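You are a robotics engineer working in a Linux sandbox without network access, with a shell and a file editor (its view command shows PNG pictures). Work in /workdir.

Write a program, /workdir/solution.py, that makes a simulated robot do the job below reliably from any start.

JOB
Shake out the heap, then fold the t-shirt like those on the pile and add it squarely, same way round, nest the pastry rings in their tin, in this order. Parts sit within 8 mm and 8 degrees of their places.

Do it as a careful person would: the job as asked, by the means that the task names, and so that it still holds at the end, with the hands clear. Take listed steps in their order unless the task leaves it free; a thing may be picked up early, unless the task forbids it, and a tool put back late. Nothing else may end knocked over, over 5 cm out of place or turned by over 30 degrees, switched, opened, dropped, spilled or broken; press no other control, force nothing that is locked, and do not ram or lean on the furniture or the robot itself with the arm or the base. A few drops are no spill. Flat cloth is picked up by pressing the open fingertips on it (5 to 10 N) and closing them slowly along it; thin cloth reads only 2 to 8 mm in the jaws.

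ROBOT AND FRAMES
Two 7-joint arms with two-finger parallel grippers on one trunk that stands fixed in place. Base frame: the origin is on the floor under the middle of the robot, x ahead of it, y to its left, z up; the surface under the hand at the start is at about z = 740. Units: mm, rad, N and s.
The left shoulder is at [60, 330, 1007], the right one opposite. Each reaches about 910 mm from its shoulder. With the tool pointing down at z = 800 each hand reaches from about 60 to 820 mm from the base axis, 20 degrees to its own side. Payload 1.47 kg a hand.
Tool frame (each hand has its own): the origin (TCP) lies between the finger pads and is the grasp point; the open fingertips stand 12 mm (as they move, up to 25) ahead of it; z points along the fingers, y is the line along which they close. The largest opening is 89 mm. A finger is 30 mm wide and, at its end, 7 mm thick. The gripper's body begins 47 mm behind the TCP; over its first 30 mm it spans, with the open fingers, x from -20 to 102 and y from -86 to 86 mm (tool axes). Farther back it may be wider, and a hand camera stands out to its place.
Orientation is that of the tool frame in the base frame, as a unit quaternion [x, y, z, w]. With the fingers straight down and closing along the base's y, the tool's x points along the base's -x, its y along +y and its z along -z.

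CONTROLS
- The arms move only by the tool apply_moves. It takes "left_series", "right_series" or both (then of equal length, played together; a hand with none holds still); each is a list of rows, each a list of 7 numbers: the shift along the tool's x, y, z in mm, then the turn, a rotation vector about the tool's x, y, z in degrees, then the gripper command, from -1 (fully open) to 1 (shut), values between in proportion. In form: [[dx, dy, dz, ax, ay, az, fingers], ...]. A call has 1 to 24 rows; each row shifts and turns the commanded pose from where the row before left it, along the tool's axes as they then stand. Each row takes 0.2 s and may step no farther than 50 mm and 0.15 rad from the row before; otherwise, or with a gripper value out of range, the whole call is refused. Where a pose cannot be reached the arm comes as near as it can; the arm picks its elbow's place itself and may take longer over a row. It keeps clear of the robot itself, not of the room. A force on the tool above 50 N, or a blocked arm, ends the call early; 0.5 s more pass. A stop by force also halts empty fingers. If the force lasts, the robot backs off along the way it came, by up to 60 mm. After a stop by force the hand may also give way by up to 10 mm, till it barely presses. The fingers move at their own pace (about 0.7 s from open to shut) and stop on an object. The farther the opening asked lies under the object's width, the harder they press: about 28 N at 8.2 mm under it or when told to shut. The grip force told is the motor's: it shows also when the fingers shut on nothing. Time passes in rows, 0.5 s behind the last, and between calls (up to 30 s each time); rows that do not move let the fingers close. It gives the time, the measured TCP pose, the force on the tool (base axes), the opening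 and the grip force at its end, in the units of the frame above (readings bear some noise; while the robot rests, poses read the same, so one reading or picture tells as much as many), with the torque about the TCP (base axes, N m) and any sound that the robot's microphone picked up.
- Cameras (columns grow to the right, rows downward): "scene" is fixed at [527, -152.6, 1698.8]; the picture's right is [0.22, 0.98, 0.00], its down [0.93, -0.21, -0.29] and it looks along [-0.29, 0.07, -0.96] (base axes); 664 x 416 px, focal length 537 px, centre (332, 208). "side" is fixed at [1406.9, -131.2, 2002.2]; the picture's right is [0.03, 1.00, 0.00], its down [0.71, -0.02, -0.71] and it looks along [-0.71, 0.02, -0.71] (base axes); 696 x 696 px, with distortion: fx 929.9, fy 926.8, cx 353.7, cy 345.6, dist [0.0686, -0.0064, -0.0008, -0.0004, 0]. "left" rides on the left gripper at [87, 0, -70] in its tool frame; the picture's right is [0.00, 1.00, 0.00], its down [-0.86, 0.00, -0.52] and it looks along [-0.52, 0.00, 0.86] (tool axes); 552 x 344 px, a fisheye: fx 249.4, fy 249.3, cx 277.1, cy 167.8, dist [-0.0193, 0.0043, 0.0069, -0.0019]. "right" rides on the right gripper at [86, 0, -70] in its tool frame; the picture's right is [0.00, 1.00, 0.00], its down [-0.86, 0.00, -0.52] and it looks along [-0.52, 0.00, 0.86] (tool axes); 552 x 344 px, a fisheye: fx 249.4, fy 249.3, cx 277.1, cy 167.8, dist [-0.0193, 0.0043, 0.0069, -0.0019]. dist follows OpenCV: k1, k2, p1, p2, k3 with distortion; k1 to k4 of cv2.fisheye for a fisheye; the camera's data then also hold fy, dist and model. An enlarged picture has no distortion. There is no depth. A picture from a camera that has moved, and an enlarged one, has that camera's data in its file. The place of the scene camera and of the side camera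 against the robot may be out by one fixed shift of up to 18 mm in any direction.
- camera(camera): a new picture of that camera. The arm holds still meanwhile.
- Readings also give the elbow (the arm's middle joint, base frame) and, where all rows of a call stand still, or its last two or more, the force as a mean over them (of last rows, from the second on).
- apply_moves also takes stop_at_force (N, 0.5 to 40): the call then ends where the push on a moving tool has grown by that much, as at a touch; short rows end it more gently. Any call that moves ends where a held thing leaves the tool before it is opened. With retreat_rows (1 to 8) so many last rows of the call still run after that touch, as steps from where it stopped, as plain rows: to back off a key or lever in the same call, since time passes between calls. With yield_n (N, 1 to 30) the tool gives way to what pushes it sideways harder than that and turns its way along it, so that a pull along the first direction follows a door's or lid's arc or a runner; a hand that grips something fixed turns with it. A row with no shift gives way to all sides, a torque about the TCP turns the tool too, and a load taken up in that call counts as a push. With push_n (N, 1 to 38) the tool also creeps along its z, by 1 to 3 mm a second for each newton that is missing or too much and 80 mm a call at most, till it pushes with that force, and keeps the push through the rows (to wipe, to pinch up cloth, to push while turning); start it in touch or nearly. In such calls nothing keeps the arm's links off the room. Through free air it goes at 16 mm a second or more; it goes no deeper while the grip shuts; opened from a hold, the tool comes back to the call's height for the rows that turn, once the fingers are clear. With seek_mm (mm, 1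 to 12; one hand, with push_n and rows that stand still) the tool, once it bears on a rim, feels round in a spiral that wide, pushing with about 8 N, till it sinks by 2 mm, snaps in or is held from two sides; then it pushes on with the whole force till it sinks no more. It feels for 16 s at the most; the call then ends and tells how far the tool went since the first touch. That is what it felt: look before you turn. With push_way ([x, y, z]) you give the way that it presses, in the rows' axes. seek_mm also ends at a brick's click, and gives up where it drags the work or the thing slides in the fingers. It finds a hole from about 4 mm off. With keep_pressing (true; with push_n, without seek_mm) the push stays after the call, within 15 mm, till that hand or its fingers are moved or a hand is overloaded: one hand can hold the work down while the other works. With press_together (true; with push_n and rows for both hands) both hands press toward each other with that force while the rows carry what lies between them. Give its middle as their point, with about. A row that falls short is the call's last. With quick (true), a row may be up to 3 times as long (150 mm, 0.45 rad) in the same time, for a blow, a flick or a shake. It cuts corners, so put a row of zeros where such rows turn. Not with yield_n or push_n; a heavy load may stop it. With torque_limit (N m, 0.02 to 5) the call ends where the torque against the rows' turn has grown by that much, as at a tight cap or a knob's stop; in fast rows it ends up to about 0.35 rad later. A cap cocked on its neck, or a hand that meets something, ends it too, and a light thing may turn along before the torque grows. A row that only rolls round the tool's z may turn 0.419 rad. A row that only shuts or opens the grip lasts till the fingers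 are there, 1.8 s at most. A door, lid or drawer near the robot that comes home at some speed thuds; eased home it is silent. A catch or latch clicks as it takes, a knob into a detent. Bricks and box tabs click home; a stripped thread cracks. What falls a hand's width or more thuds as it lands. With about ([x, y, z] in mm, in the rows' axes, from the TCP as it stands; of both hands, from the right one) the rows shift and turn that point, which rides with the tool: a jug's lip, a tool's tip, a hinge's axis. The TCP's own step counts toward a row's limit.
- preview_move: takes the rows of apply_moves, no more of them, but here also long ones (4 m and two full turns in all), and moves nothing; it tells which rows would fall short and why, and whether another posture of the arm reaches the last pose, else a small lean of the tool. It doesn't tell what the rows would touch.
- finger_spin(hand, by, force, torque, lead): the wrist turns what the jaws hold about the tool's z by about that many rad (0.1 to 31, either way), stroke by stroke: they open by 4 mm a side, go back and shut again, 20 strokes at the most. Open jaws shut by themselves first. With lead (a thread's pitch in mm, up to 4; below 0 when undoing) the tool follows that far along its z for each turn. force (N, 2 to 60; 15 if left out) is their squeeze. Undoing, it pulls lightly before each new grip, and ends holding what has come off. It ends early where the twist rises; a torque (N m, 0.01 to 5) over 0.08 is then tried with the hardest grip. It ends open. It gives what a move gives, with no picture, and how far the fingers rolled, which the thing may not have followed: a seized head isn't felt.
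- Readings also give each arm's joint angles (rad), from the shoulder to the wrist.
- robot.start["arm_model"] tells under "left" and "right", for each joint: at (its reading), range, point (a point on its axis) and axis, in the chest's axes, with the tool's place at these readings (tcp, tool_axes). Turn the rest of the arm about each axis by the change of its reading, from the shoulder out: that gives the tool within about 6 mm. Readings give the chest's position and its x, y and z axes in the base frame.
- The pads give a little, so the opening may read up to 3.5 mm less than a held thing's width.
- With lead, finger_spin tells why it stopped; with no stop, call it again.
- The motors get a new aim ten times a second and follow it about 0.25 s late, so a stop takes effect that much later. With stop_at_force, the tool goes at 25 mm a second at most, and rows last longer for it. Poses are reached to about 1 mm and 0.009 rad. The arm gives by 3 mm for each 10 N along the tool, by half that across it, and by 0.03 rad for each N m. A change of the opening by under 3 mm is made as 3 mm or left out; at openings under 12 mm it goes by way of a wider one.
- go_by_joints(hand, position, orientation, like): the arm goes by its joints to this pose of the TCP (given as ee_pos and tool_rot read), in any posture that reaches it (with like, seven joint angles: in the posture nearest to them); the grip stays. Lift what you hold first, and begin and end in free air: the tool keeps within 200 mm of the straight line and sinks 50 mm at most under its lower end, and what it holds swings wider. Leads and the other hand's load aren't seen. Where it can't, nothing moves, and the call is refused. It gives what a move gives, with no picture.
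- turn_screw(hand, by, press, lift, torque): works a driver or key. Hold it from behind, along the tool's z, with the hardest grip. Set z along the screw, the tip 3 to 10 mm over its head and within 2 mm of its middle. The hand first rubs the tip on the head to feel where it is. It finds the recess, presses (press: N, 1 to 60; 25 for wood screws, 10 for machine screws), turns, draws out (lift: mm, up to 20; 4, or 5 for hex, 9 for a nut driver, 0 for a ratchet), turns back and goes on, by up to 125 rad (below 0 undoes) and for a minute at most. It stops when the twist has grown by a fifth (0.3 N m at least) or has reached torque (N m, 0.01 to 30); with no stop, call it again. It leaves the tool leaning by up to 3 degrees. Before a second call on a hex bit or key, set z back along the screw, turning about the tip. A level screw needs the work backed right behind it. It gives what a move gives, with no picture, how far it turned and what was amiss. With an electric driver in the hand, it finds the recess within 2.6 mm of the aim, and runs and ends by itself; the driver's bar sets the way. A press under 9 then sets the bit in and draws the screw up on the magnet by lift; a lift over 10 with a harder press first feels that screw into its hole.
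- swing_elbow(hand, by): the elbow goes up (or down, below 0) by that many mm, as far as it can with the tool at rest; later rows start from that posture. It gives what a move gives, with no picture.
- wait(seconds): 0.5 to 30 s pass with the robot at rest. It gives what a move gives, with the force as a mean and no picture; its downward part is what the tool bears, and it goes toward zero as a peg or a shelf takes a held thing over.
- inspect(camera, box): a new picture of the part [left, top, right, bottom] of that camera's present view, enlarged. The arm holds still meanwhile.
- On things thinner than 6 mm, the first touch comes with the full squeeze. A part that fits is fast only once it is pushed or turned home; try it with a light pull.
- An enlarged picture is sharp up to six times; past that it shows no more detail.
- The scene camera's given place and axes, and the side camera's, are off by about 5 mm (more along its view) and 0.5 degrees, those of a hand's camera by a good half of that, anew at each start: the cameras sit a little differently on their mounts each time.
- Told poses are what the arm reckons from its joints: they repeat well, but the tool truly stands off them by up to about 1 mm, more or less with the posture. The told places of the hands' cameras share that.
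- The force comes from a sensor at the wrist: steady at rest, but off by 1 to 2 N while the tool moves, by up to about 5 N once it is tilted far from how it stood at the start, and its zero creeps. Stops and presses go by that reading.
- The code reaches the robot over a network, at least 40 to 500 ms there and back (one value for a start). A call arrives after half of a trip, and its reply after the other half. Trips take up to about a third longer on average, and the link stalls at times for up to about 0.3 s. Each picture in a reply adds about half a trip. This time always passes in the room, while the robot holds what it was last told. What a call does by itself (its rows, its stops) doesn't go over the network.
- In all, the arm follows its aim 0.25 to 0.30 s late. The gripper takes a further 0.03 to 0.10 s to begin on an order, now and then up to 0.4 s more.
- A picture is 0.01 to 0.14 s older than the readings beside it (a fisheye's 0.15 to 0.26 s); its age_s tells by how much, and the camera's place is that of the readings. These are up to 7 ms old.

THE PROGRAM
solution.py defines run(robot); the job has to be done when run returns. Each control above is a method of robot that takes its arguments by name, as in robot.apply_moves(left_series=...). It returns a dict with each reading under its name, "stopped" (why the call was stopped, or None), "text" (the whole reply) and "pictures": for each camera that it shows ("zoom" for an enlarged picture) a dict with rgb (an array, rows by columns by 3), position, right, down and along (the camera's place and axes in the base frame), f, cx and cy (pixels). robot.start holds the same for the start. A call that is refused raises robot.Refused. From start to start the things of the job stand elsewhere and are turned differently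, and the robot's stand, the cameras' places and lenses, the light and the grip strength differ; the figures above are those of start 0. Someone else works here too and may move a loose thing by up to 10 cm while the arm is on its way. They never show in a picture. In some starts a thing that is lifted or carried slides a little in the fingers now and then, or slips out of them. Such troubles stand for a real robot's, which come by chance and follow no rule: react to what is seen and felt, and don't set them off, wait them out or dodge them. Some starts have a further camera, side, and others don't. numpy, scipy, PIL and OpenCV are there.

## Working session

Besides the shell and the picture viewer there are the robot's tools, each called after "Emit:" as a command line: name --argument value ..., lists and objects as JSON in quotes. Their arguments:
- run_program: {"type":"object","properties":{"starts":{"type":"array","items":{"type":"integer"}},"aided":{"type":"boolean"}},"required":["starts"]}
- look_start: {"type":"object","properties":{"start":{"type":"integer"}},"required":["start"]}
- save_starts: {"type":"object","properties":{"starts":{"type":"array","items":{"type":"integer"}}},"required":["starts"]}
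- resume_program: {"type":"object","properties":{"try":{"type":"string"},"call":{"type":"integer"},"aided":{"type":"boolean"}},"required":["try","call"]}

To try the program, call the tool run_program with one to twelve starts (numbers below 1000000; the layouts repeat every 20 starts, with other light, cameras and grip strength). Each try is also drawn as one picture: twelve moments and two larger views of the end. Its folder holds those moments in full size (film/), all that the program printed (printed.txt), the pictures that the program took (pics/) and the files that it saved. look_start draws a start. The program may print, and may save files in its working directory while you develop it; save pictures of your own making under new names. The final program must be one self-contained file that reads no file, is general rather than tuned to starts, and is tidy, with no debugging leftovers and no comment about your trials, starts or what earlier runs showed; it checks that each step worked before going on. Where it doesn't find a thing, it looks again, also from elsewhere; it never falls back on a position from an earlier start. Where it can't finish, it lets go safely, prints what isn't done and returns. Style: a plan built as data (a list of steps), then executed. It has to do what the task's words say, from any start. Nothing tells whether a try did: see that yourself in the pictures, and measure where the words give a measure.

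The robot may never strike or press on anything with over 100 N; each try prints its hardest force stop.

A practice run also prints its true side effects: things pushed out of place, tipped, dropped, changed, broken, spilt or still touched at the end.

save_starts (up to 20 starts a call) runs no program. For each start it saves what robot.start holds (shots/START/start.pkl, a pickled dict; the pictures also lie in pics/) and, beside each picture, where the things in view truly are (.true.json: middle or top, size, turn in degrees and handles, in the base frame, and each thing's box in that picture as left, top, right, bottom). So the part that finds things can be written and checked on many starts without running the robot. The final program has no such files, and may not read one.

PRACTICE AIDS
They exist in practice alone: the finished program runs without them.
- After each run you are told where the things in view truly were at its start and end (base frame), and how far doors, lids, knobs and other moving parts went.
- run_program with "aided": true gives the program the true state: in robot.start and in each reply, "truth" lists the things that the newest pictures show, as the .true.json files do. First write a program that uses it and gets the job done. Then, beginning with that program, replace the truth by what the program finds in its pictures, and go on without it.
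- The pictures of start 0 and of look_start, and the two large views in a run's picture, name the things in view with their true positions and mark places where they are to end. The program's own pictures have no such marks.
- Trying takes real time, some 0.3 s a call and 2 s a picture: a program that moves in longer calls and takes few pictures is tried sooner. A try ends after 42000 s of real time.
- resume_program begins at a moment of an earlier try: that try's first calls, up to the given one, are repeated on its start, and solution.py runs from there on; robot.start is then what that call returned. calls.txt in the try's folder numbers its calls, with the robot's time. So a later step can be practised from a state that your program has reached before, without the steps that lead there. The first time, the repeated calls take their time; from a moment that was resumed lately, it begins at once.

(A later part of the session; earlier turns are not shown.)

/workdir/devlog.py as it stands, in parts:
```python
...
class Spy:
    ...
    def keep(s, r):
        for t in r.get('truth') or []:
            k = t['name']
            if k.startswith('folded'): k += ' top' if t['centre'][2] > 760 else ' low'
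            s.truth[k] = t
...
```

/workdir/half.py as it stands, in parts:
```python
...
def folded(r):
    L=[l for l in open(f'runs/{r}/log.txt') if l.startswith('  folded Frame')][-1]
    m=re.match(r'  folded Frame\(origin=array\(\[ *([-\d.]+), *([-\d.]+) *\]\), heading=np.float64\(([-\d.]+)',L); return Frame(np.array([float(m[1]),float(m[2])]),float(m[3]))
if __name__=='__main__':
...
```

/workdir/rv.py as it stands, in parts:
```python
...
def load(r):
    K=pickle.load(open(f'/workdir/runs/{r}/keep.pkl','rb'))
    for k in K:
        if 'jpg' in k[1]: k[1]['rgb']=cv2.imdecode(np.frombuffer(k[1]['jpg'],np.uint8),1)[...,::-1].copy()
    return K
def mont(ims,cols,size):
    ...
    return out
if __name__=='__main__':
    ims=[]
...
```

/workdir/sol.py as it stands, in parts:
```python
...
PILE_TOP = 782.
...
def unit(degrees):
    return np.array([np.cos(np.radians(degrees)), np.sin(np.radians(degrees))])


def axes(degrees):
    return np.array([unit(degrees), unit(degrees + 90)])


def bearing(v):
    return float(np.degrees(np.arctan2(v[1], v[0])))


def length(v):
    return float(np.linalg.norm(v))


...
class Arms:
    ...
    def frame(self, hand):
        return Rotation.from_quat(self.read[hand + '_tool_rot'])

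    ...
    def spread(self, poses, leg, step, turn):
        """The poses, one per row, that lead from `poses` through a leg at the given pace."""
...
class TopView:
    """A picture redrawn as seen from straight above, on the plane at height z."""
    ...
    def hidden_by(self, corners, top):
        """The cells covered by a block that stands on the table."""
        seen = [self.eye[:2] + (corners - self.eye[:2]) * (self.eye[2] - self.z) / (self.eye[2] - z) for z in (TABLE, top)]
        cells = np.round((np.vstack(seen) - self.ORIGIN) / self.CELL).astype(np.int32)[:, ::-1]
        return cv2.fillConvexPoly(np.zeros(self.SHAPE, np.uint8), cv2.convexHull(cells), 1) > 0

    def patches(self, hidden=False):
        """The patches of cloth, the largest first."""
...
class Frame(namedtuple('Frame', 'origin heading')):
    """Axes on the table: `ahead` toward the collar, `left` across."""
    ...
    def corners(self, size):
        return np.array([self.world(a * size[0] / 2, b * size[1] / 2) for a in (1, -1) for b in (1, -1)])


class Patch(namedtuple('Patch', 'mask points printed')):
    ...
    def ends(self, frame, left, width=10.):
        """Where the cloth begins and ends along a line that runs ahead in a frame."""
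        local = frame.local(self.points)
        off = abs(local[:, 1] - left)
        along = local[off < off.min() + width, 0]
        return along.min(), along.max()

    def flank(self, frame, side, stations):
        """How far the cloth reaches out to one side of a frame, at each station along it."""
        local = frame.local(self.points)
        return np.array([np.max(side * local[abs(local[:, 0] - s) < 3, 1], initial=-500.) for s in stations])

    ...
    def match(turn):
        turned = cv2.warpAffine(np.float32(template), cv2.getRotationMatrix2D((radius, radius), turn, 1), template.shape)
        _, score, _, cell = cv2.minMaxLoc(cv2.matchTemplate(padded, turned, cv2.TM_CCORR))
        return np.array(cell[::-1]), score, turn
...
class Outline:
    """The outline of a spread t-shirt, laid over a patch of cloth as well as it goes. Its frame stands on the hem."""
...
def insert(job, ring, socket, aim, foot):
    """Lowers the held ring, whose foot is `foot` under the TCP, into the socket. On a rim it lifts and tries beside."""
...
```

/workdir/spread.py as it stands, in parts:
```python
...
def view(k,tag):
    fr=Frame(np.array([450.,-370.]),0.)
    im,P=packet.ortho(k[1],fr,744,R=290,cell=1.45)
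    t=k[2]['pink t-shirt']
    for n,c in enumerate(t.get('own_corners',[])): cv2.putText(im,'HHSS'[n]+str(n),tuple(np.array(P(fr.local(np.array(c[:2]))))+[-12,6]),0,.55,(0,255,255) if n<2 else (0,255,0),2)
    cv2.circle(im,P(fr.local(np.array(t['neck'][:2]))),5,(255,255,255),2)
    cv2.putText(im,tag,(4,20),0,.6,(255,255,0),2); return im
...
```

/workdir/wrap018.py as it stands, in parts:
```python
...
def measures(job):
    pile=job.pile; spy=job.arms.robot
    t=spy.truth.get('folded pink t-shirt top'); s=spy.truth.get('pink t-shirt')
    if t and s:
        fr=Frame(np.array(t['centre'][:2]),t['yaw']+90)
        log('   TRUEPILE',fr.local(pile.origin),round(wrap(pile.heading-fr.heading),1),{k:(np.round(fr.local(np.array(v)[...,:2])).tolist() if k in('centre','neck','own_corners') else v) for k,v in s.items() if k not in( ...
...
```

View /workdir/viz/sp18.png

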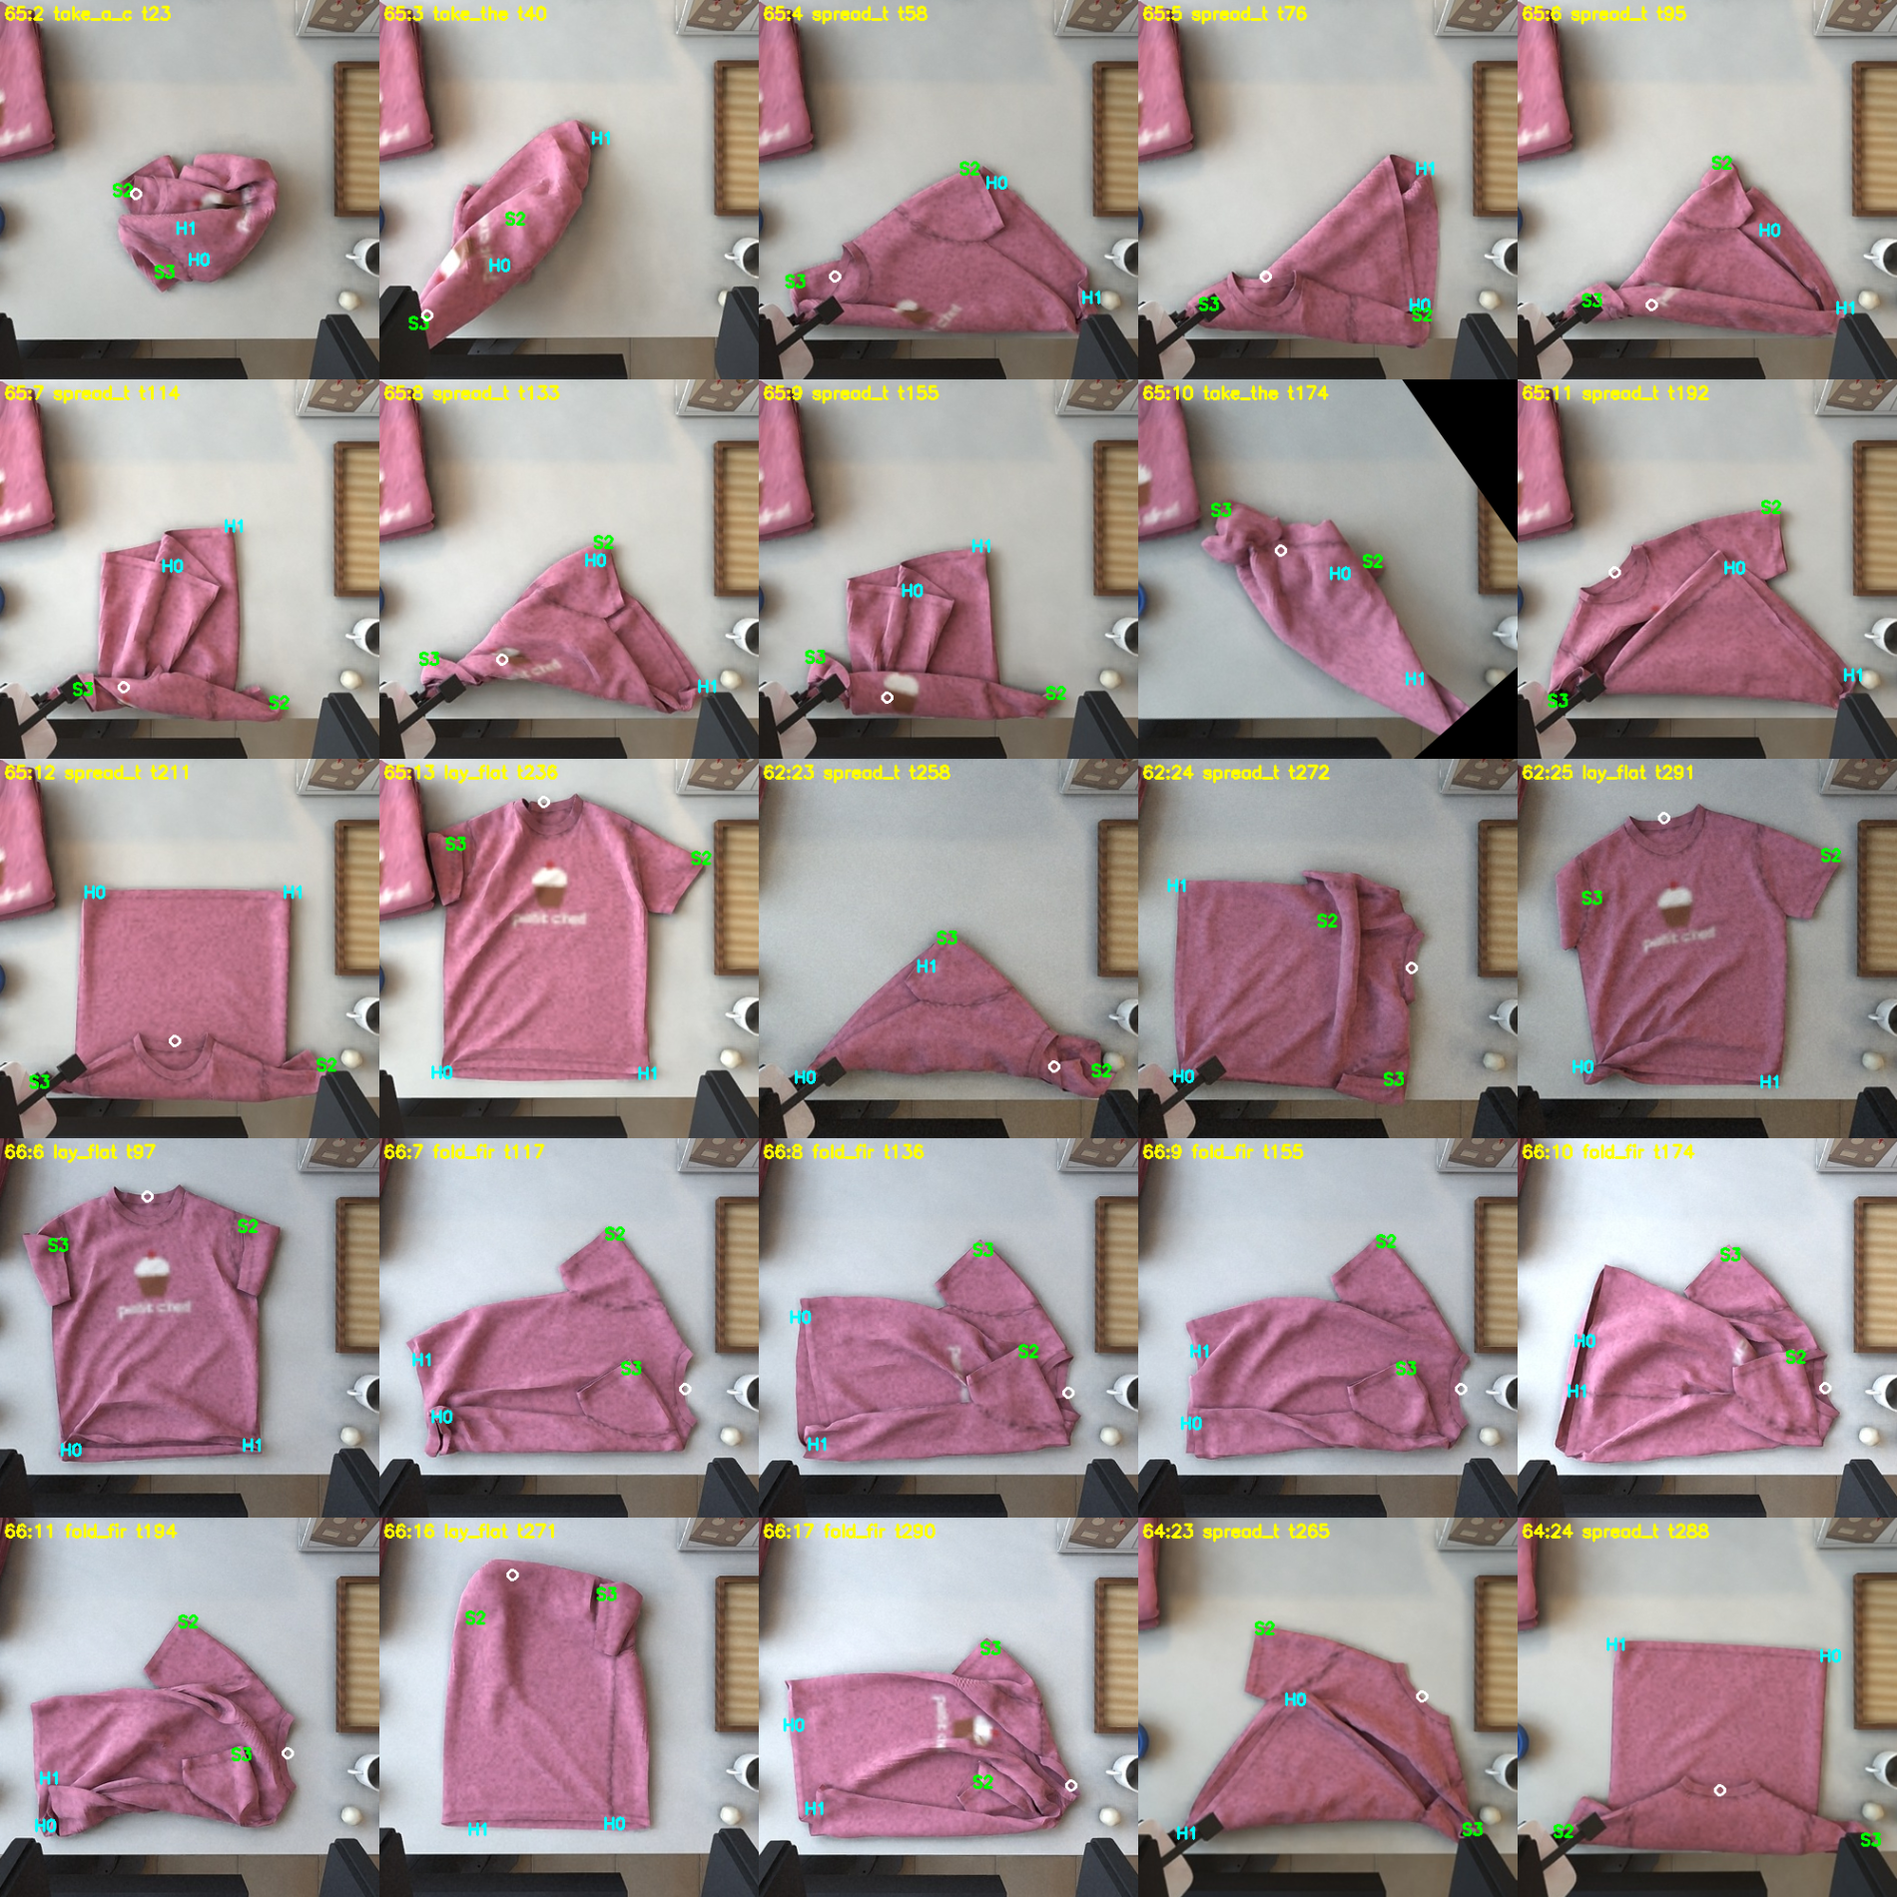

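```bash
cd /workdir; ls runs | grep -E '^01[2-8]' | tr '\n' ' '; python3 - <<'E'
import rv,glob,os,spread,cv2,numpy as np
ims=[]
for d in sorted(glob.glob('runs/01[2678]_start*')):
    r=os.path.basename(d)
    if not os.path.exists(d+'/keep.pkl'): continue
    K=rv.load(r)
    for i,k in enumerate(K):
        if k[0]=='lay_flat' and 'pink t-shirt' in k[2] and k[1]['rgb'].shape[0]==k[1]['rgb'].shape[1]:
            n=0
            while i+1+n<len(K) and K[i+1+n][0]=='fold_first_side': n+=1
            nxt=K[i+1+n][0][:9] if i+1+n<len(K) else 'end'
            a=spread.view(K[i-1],''); a=cv2.resize(a,(110,110),interpolation=cv2.INTER_AREA)
            b=spread.view(k,f'{r[-2:]}:{i} flips {n} {nxt}'); b[-110:,-110:]=a
            ims.append(b)
print(len(ims)); cv2.imwrite('viz/lf.png',rv.mont(ims,5,390)[...,::-1])
E
```

```text
012_start21 012_start22 012_start23 012_start24 012_start25 012_start26 012_start27 013_start28 013_start29 013_start30 013_start31 013_start32 013_start33 013_start34 014_start29 014_start32 014_start34 014_start35 014_start36 014_start37 014_start38 015_start39 015_start40 015_start41 015_start42 015_start43 015_start44 015_start45 016_start45 016_start46 016_start47 016_start48 016_start49 016_start50 016_start51 017_start52 017_start53 017_start54 017_start55 017_start56 017_start57 017_start58 017_start59 017_start60 017_start61 018_start62 018_start63 018_start64 018_start65 018_start66 018_start67 018_start68 22
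```

View /workdir/viz/lf.png

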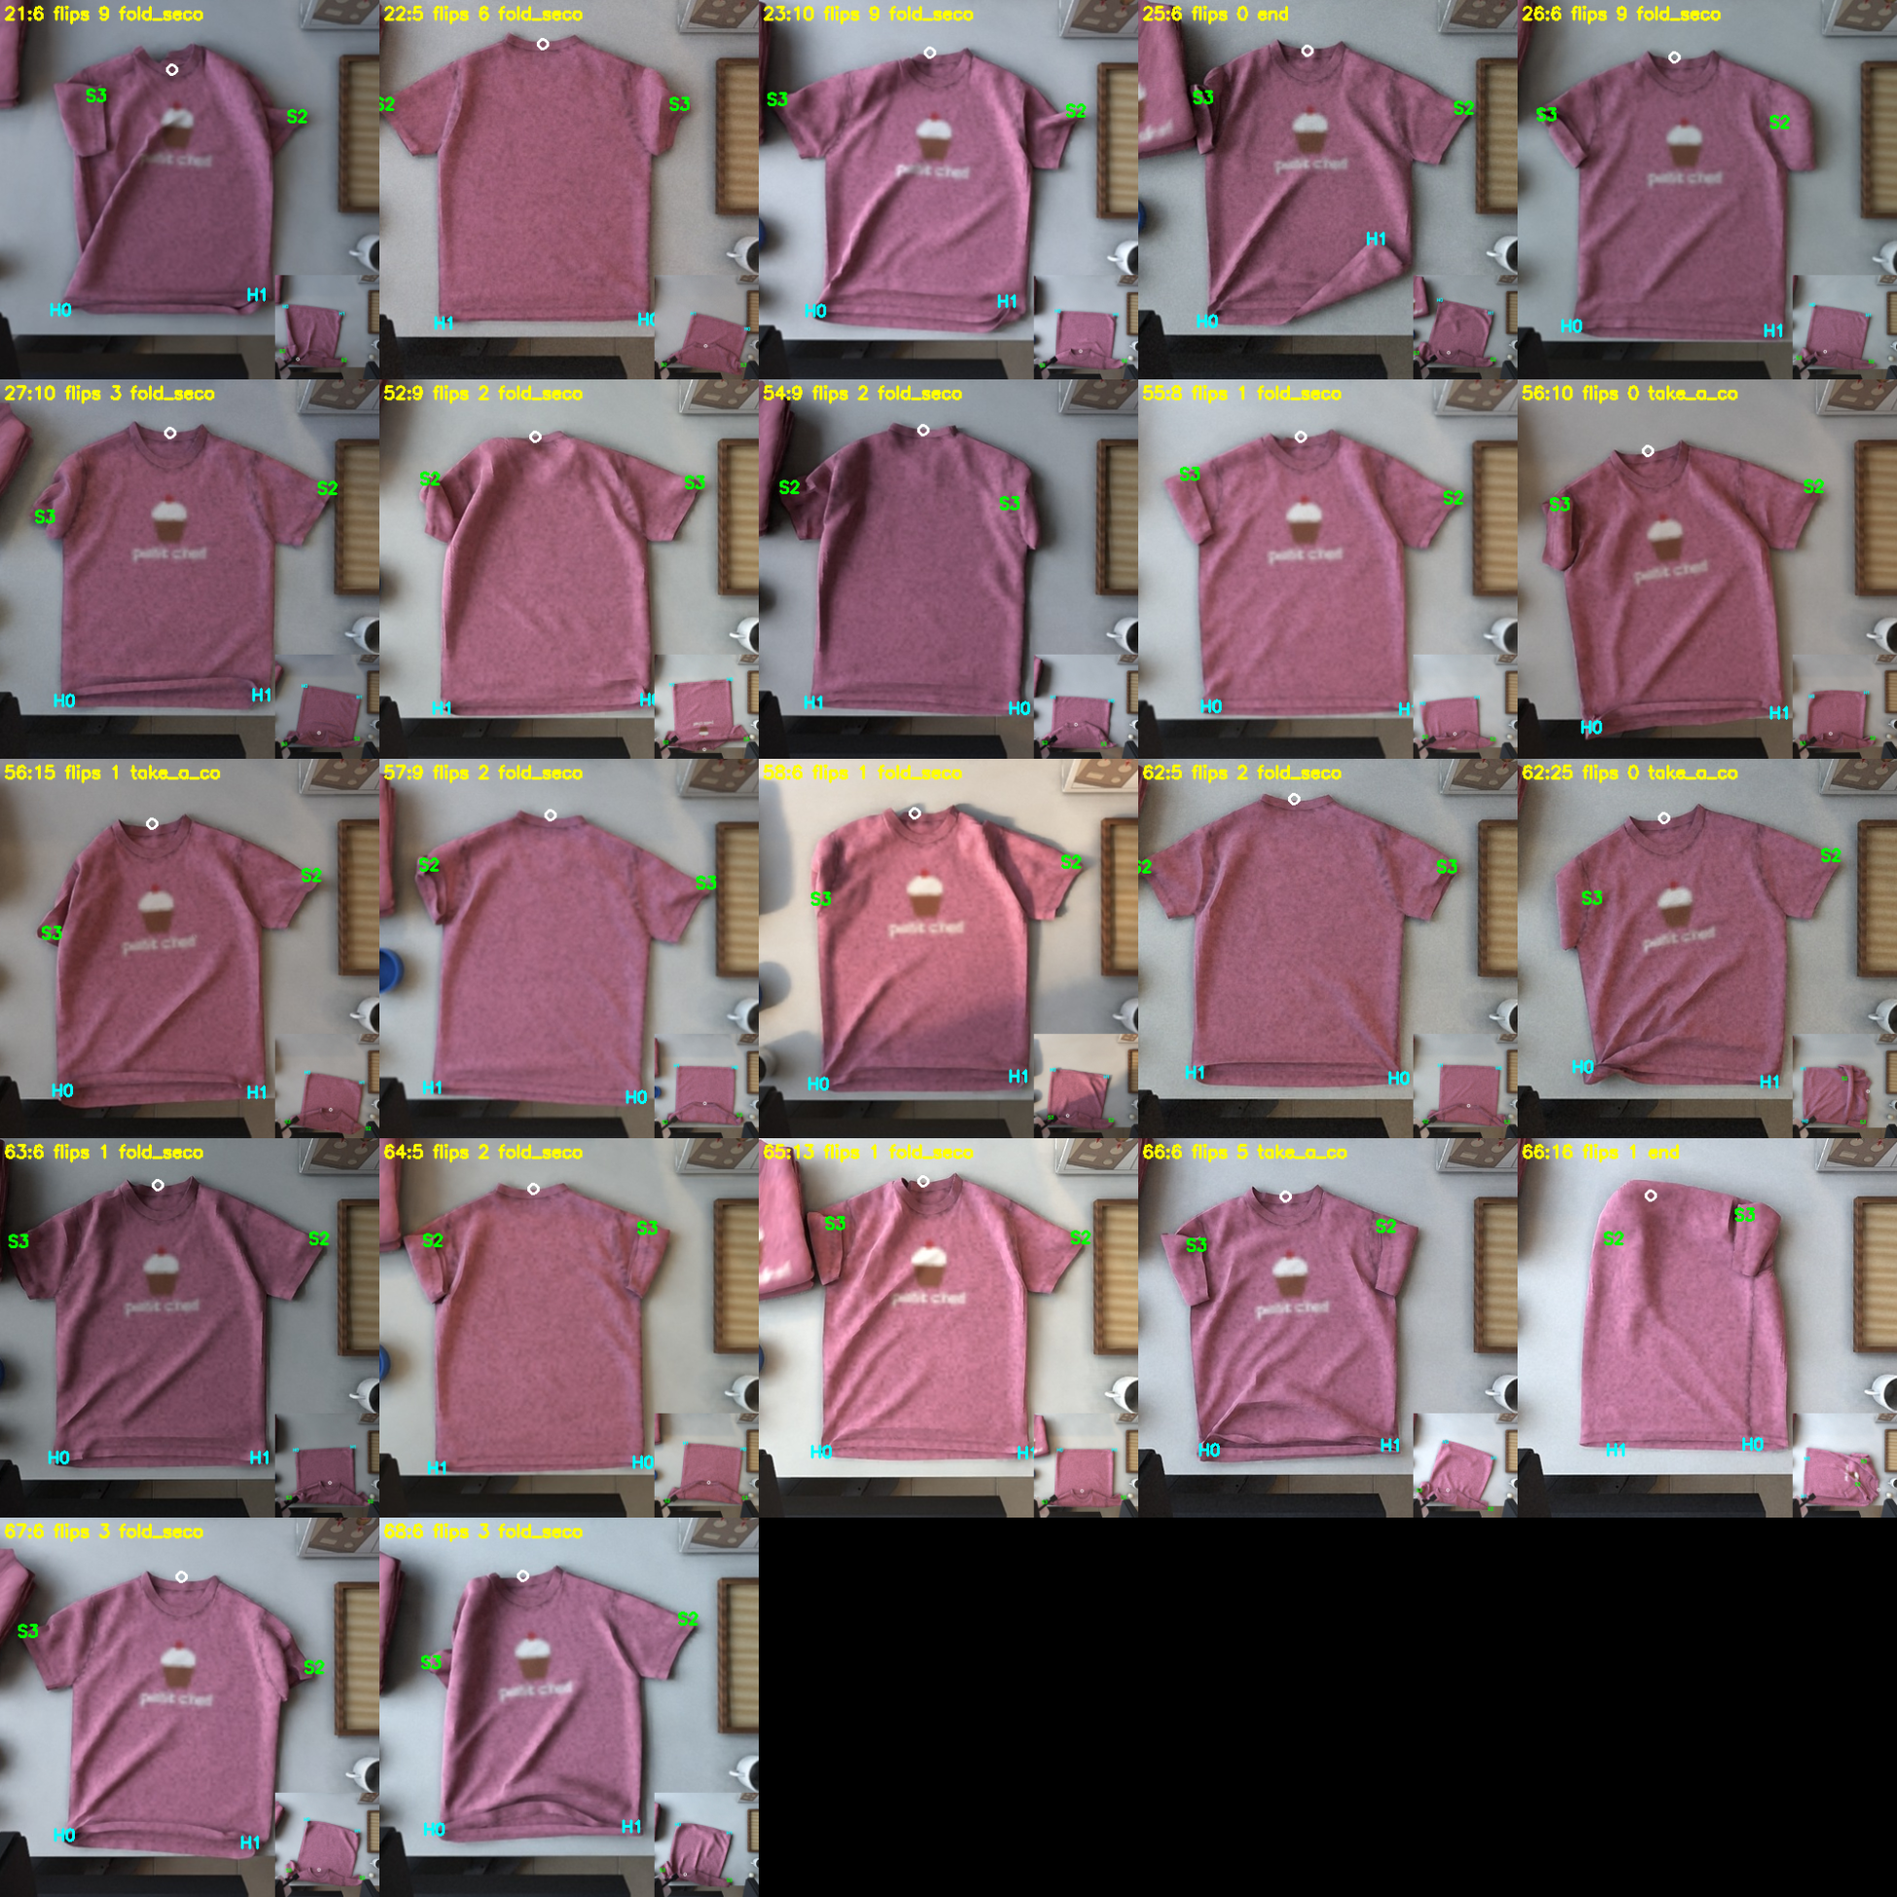

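```bash
cd /workdir; cat > /tmp/lfstat.py <<'E'
import sys; sys.path.insert(0,'/workdir')
import rv,glob,os,re,numpy as np,cv2
from sol import *
def cloth(k,z=744):
    t=k[2]['folded pink t-shirt top']; pile=Frame(np.array(t['centre'][:2]),t['yaw']+90)
    v=TopView(k[1],z); return v,v.patches(v.hidden_by(pile.corners(np.array([240,204.])),PILE_TOP))[0]
if __name__=='__main__':
  for d in sorted(glob.glob('runs/01[278]_start*')):
    r=os.path.basename(d)
    if not os.path.exists(d+'/keep.pkl'): continue
    K=rv.load(r); L=open(d+'/log.txt').read().split('\n')
    steps=[n for n,l in enumerate(L) if l.startswith('STEP lay_flat')]; m=0
    for i,k in enumerate(K):
        if k[0]=='lay_flat' and k[1]['rgb'].shape[0]==k[1]['rgb'].shape[1] and K[i-1][0]!='lay_flat':
            while i+1<len(K) and K[i+1][0]=='lay_flat': i+=1
            k=K[i]
            v,c=cloth(k); o=Outline(c,0.,21.); st=np.arange(20,221,20.)
            w=c.flank(o.frame,1,st)+c.flank(o.frame,-1,st)
            lum=cv2.GaussianBlur(np.log(v.rgb[...,0]),(0,0),1.5); g=np.hypot(*np.gradient(lum))/2
            loc=(v.xy-o.frame.origin)@axes(o.frame.heading).T
            reg=(loc[...,0]>30)&(loc[...,0]<130)&(abs(loc[...,1])<130)
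            try:
                _,c0=cloth(K[i-1]); o0=Outline(c0); w0=np.median(c0.flank(o0.frame,1,st[:3])+c0.flank(o0.frame,-1,st[:3]))
            except Exception: w0=0
            rows=[]
            for l in L[steps[m]+1:]:
                if l.startswith('STEP'): break
                mm=re.match(r' +(left|right) (\d+) \[(.*?)\] F \[(.*?)\] open ([\d.]+)',l)
                if mm: rows.append((mm[1],np.array(eval(mm[3])),np.array(eval(mm[4])),float(mm[5])))
            m+=1
            pairs=[(a,b) for a,b in zip(rows,rows[1:]) if a[0]=='left' and b[0]=='right' and a[3]<20 and b[3]<20]
            print(r[-2:],i,'before',round(w0),'w',np.median(w[:3]).round(),np.median(w[3:]).round(),'len',np.ptp(c.ends(o.frame,0,75)).round(),'area',round(c.area/1e3),'rough',np.percentile(g[reg],95).round(4),[ (round(length(a[1]-b[1])),round(b[2][1]-a[2][1],1),a[3],b[3]) for a,b in pairs[-3:]])
E
python3 /tmp/lfstat.py | sed 's/np.float64//g'
```

```text
21 6 before 313 w 310.0 301.0 len 412.0 area 121 rough 0.0231 [(271, (1.6), 2.3, 3.2), (291, (2.5), 2.3, 2.8), (285, (1.5), 2.3, 2.8)]
22 5 before 321 w 320.0 323.0 len 439.0 area 147 rough 0.0075 [(280, (-0.1), 3.2, 3.2), (284, (0.6), 3.2, 2.9), (289, (1.5), 3.2, 2.9)]
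23 10 before 321 w 311.0 311.0 len 430.0 area 139 rough 0.0389 [(280, (1.2), 3.1, 4.1), (291, (4.6), 2.7, 4.1), (288, (2.2), 2.7, 3.7)]
25 6 before 308 w 222.0 310.0 len 432.0 area 128 rough 0.0488 [(262, (-1.1), 3.6, 3.2), (264, (0.9), 3.6, 2.8), (272, (0.7), 4.0, 3.2)]
26 6 before 316 w 316.0 314.0 len 439.0 area 141 rough 0.0218 [(277, (0.3), 3.9, 3.9), (287, (1.1), 3.6, 3.9), (293, (3.5), 3.6, 3.9)]
27 10 before 320 w 318.0 320.0 len 433.0 area 143 rough 0.0283 [(277, (0.1), 4.3, 4.9), (280, (0.3), 3.5, 2.4), (288, (1.7), 4.1, 2.4)]
52 9 before 321 w 318.0 316.0 len 430.0 area 138 rough 0.01 [(279, (-0.6), 3.5, 3.5), (294, (1.3), 3.2, 3.2), (298, (3.4), 3.2, 3.2)]
54 9 before 321 w 319.0 317.0 len 438.0 area 138 rough 0.012 [(282, (1.0), 3.5, 3.8), (295, (1.0), 3.5, 3.5), (305, (5.3), 2.6, 3.5)]
55 8 before 316 w 312.0 312.0 len 433.0 area 139 rough 0.011 [(272, (0.2), 4.5, 5.9), (289, (1.3), 3.8, 3.1), (296, (4.1), 3.8, 3.1)]
56 10 before 309 w 309.0 313.0 len 433.0 area 138 rough 0.0232 [(258, (-0.2), 4.4, 3.7), (274, (1.0), 4.4, 3.2), (281, (5.3), 4.4, 3.7)]
56 15 before 314 w 317.0 314.0 len 441.0 area 137 rough 0.0256 [(273, (0.4), 3.7, 3.7), (282, (-0.6), 3.7, 3.2), (289, (3.5), 3.7, 3.2)]
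57 9 before 320 w 315.0 313.0 len 443.0 area 143 rough 0.0094 [(278, (1.6), 3.1, 4.0), (292, (2.0), 2.7, 4.0), (285, (1.2), 2.7, 4.0)]
58 6 before 316 w 314.0 317.0 len 433.0 area 140 rough 0.0316 [(271, (0.5), 3.5, 3.5), (290, (0.9), 3.2, 3.2), (292, (1.1), 3.2, 3.2)]
62 5 before 326 w 314.0 313.0 len 445.0 area 148 rough 0.0073 [(286, (-0.3), 3.2, 4.0), (294, (0.1), 2.9, 3.2), (300, (2.6), 3.2, 3.2)]
62 25 before 296 w 288.0 305.0 len 430.0 area 133 rough 0.0301 [(302, (0.9), 3.2, 4.8), (307, (3.8), 3.2, 4.8)]
63 6 before 323 w 318.0 317.0 len 440.0 area 147 rough 0.0427 [(277, (0.3), 3.9, 3.9), (293, (2.7), 3.9, 3.9), (288, (1.4), 3.7, 3.9)]
64 5 before 318 w 314.0 314.0 len 440.0 area 137 rough 0.0059 [(281, (0.2), 4.1, 6.1), (286, (0.7), 3.7, 4.1), (295, (2.9), 3.7, 4.1)]
65 13 before 316 w 312.0 309.0 len 434.0 area 134 rough 0.0257 [(274, (0.5), 3.1, 3.6), (288, (0.2), 2.7, 3.6), (296, (3.9), 2.7, 3.6)]
66 6 before 304 w 304.0 309.0 len 416.0 area 128 rough 0.0331 [(263, (0.2), 3.5, 2.7), (262, (0.7), 3.5, 2.4), (272, (2.1), 3.5, 2.7)]
66 16 before 307 w 312.0 309.0 len 409.0 area 117 rough 0.0149 [(294, (0.5), 1.6, 2.7), (300, (1.6), 1.6, 2.7)]
67 6 before 304 w 309.0 313.0 len 428.0 area 137 rough 0.0411 [(260, (-0.8), 3.3, 3.9), (262, (-0.8), 2.7, 3.9), (270, (3.3), 2.4, 3.9)]
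68 6 before 304 w 304.0 302.0 len 413.0 area 125 rough 0.0505 [(266, (-0.3), 4.8, 3.8), (275, (0.0), 3.8, 3.5), (282, (3.0), 4.5, 3.8)]
```

```bash
cd /workdir; cat > /tmp/diag.py <<'E'
import sys; sys.path.insert(0,'/workdir'); sys.path.insert(0,'/tmp')
import rv,glob,os,re,numpy as np,cv2
from sol import *
from lfstat import cloth
for d in sorted(glob.glob('runs/01[278]_start*')):
    r=os.path.basename(d)
    if not os.path.exists(d+'/keep.pkl'): continue
    K=rv.load(r); L=open(d+'/log.txt').read().split('\n'); out=[]
    for i,k in enumerate(K):
        if not k[0].startswith('spread') or k[1]['rgb'].shape[0]!=k[1]['rgb'].shape[1]: continue
        n=[j for j,l in enumerate(L) if l.startswith(f'   KEEP {i} ')][0]
        pos={}
        for l in L[:n][::-1]:
            mm=re.match(r' +(left|right) (\d+) \[(.*?)\] F \[(.*?)\] open ([\d.]+)',l)
            if mm and float(mm[5])<20 and mm[1] not in pos: pos[mm[1]]=np.array(eval(mm[3]))[:2]
            if len(pos)==2: break
        try: v,c=cloth(k)
        except Exception: continue
        left,right=pos['left'],pos['right']; C=np.array(k[2]['pink t-shirt']['own_corners'])[:,:2]
        name=lambda p,lim=60: ''.join(['H0','H1','S2','S3'][j] for j in np.argsort(np.linalg.norm(C-p,axis=1)) if length(C[j]-p)<lim) or '--'
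        lowest=c.points[np.argmax(c.points@unit(bearing(left-right)-90))]
        out.append(f"{i}:{name(left)}/{name(right)} low {name(lowest,45)} d{length(lowest-left)-length(lowest-right):.0f} a{c.area/1e3:.0f}")
    if out: print(r[-2:],' | '.join(out))
E
python3 /tmp/diag.py
```

```text
21 4:--/H1 low S2 d41 a68 | 5:--/S2 low H0 d-142 a97 | 20:H1/-- low S3 d139 a85 | 21:H1/S3 low S2 d-144 a89 | 22:H1H0/S2 low S3 d-69 a76
22 4:S2/S3 low H1 d-58 a97
23 4:S3H0/S2 low H1 d52 a48 | 5:S3H0/H1 low S2 d114 a44 | 6:S3H0/S2 low H1 d-31 a51 | 8:S3/H1 low S2 d110 a86 | 9:S3/S2 low H0 d-166 a100
24 4:H0S3/S2 low H1 d-24 a48 | 5:H0S3/H1 low S2 d65 a45 | 6:H0S3/S2 low H1 d-34 a52 | 8:S3/H1 low S2 d110 a81 | 10:H0/S2 low S3 d-101 a84 | 11:H0/S3 low -- d22 a114 | 12:H0/S2 low S3 d-50 a81
25 4:--/H1 low S2H0 d52 a80 | 5:--/S2 low H0 d-96 a113
26 4:S3/H1 low S2 d73 a80 | 5:S3/S2 low H0 d-127 a107 | 20:H1/S3 low S2 d-50 a91 | 21:H1/S2 low -- d63 a118 | 22:H1/S3 low S2H0 d31 a69
27 5:S3/H1 low S2 d74 a65 | 6:--/S2 low -- d115 a66 | 7:--/H1 low S2 d18 a53 | 9:S3/S2 low H0 d-97 a105
52 4:S2/H0 low S3H1 d108 a65 | 5:S2/S3H1 low H0 d190 a61 | 6:S2/H0 low S3 d156 a77 | 8:S2/S3 low H0 d137 a128
53 4:S3H0/S2 low H1 d115 a48 | 5:H1/S2 low S3H0 d-58 a44 | 6:S3H0/S2 low -- d-176 a51 | 7:--/S2 low H1 d17 a59 | 8:--/H1 low S2 d93 a50 | 9:S2/H1 low S3 d104 a56 | 11:S2/S3 low H0 d61 a67 | 12:S2/H0 low -- d-38 a68 | 13:--/H0 low S2 d-165 a94 | 14:S2/H0 low -- d63 a87
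54 4:S3/H1 low S2H0 d85 a79 | 5:S3/S2H0 low H1 d159 a54 | 6:S3/H1 low S2 d36 a47 | 7:S2/H1 low -- d25 a111 | 8:S2/S3 low H1 d-147 a93
55 4:S2/S3H0 low H1 d73 a56 | 5:S2/H1 low -- d-20 a82 | 6:S3/H1 low S2 d57 a81 | 7:S3/S2 low -- d39 a88
56 4:S3/H1 low S2 d21 a71 | 5:S3/H0S2 low -- d93 a59 | 6:S3/H1 low -- d54 a43 | 7:H0/H1 low S3 d-36 a84 | 8:S3/H1 low S2 d62 a76 | 9:S3/S2 low -- d-75 a103 | 13:H0/S2 low S3 d-98 a80 | 14:S3/S2 low H0 d-122 a98
57 4:S2/H0 low S3H1 d94 a60 | 5:S2/S3H1 low H0 d194 a58 | 6:S2/H0 low S3 d128 a81 | 8:S2/S3 low H1 d-135 a105
58 4:S3/H1 low S2 d49 a82 | 5:S3/S2 low H0 d-158 a97
62 4:S2/S3 low H1 d-135 a111 | 23:H0/S2 low S3 d4 a55 | 24:H0/S3 low -- d25 a112
63 4:S3/H1 low -- d94 a101 | 5:S3/S2 low H1 d160 a106
64 4:S2/S3 low H1 d-111 a104 | 23:H1/S3 low S2 d-102 a90 | 24:S2/S3 low H1 d-136 a106
65 4:S3/H1 low S2H0 d83 a76 | 5:S3/S2H0 low -- d148 a62 | 6:S3/H1 low S2 d40 a58 | 7:S3/S2 low H1 d103 a60 | 8:S3/H1 low S2H0 d89 a54 | 9:--/S2 low H1 d95 a56 | 11:S3/H1 low S2 d122 a89 | 12:S3/S2 low H0 d-168 a106
66 4:--/H1 low S2 d50 a82 | 5:--/-- low H0 d-98 a108 | 14:H0/-- low H1 d-72 a81 | 15:H1/-- low -- d-168 a115
67 4:S3/H1 low S2 d92 a80 | 5:S3/S2 low H0 d-103 a110
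68 4:--/H1 low S2 d83 a77 | 5:--/S2 low H0 d-129 a102
```

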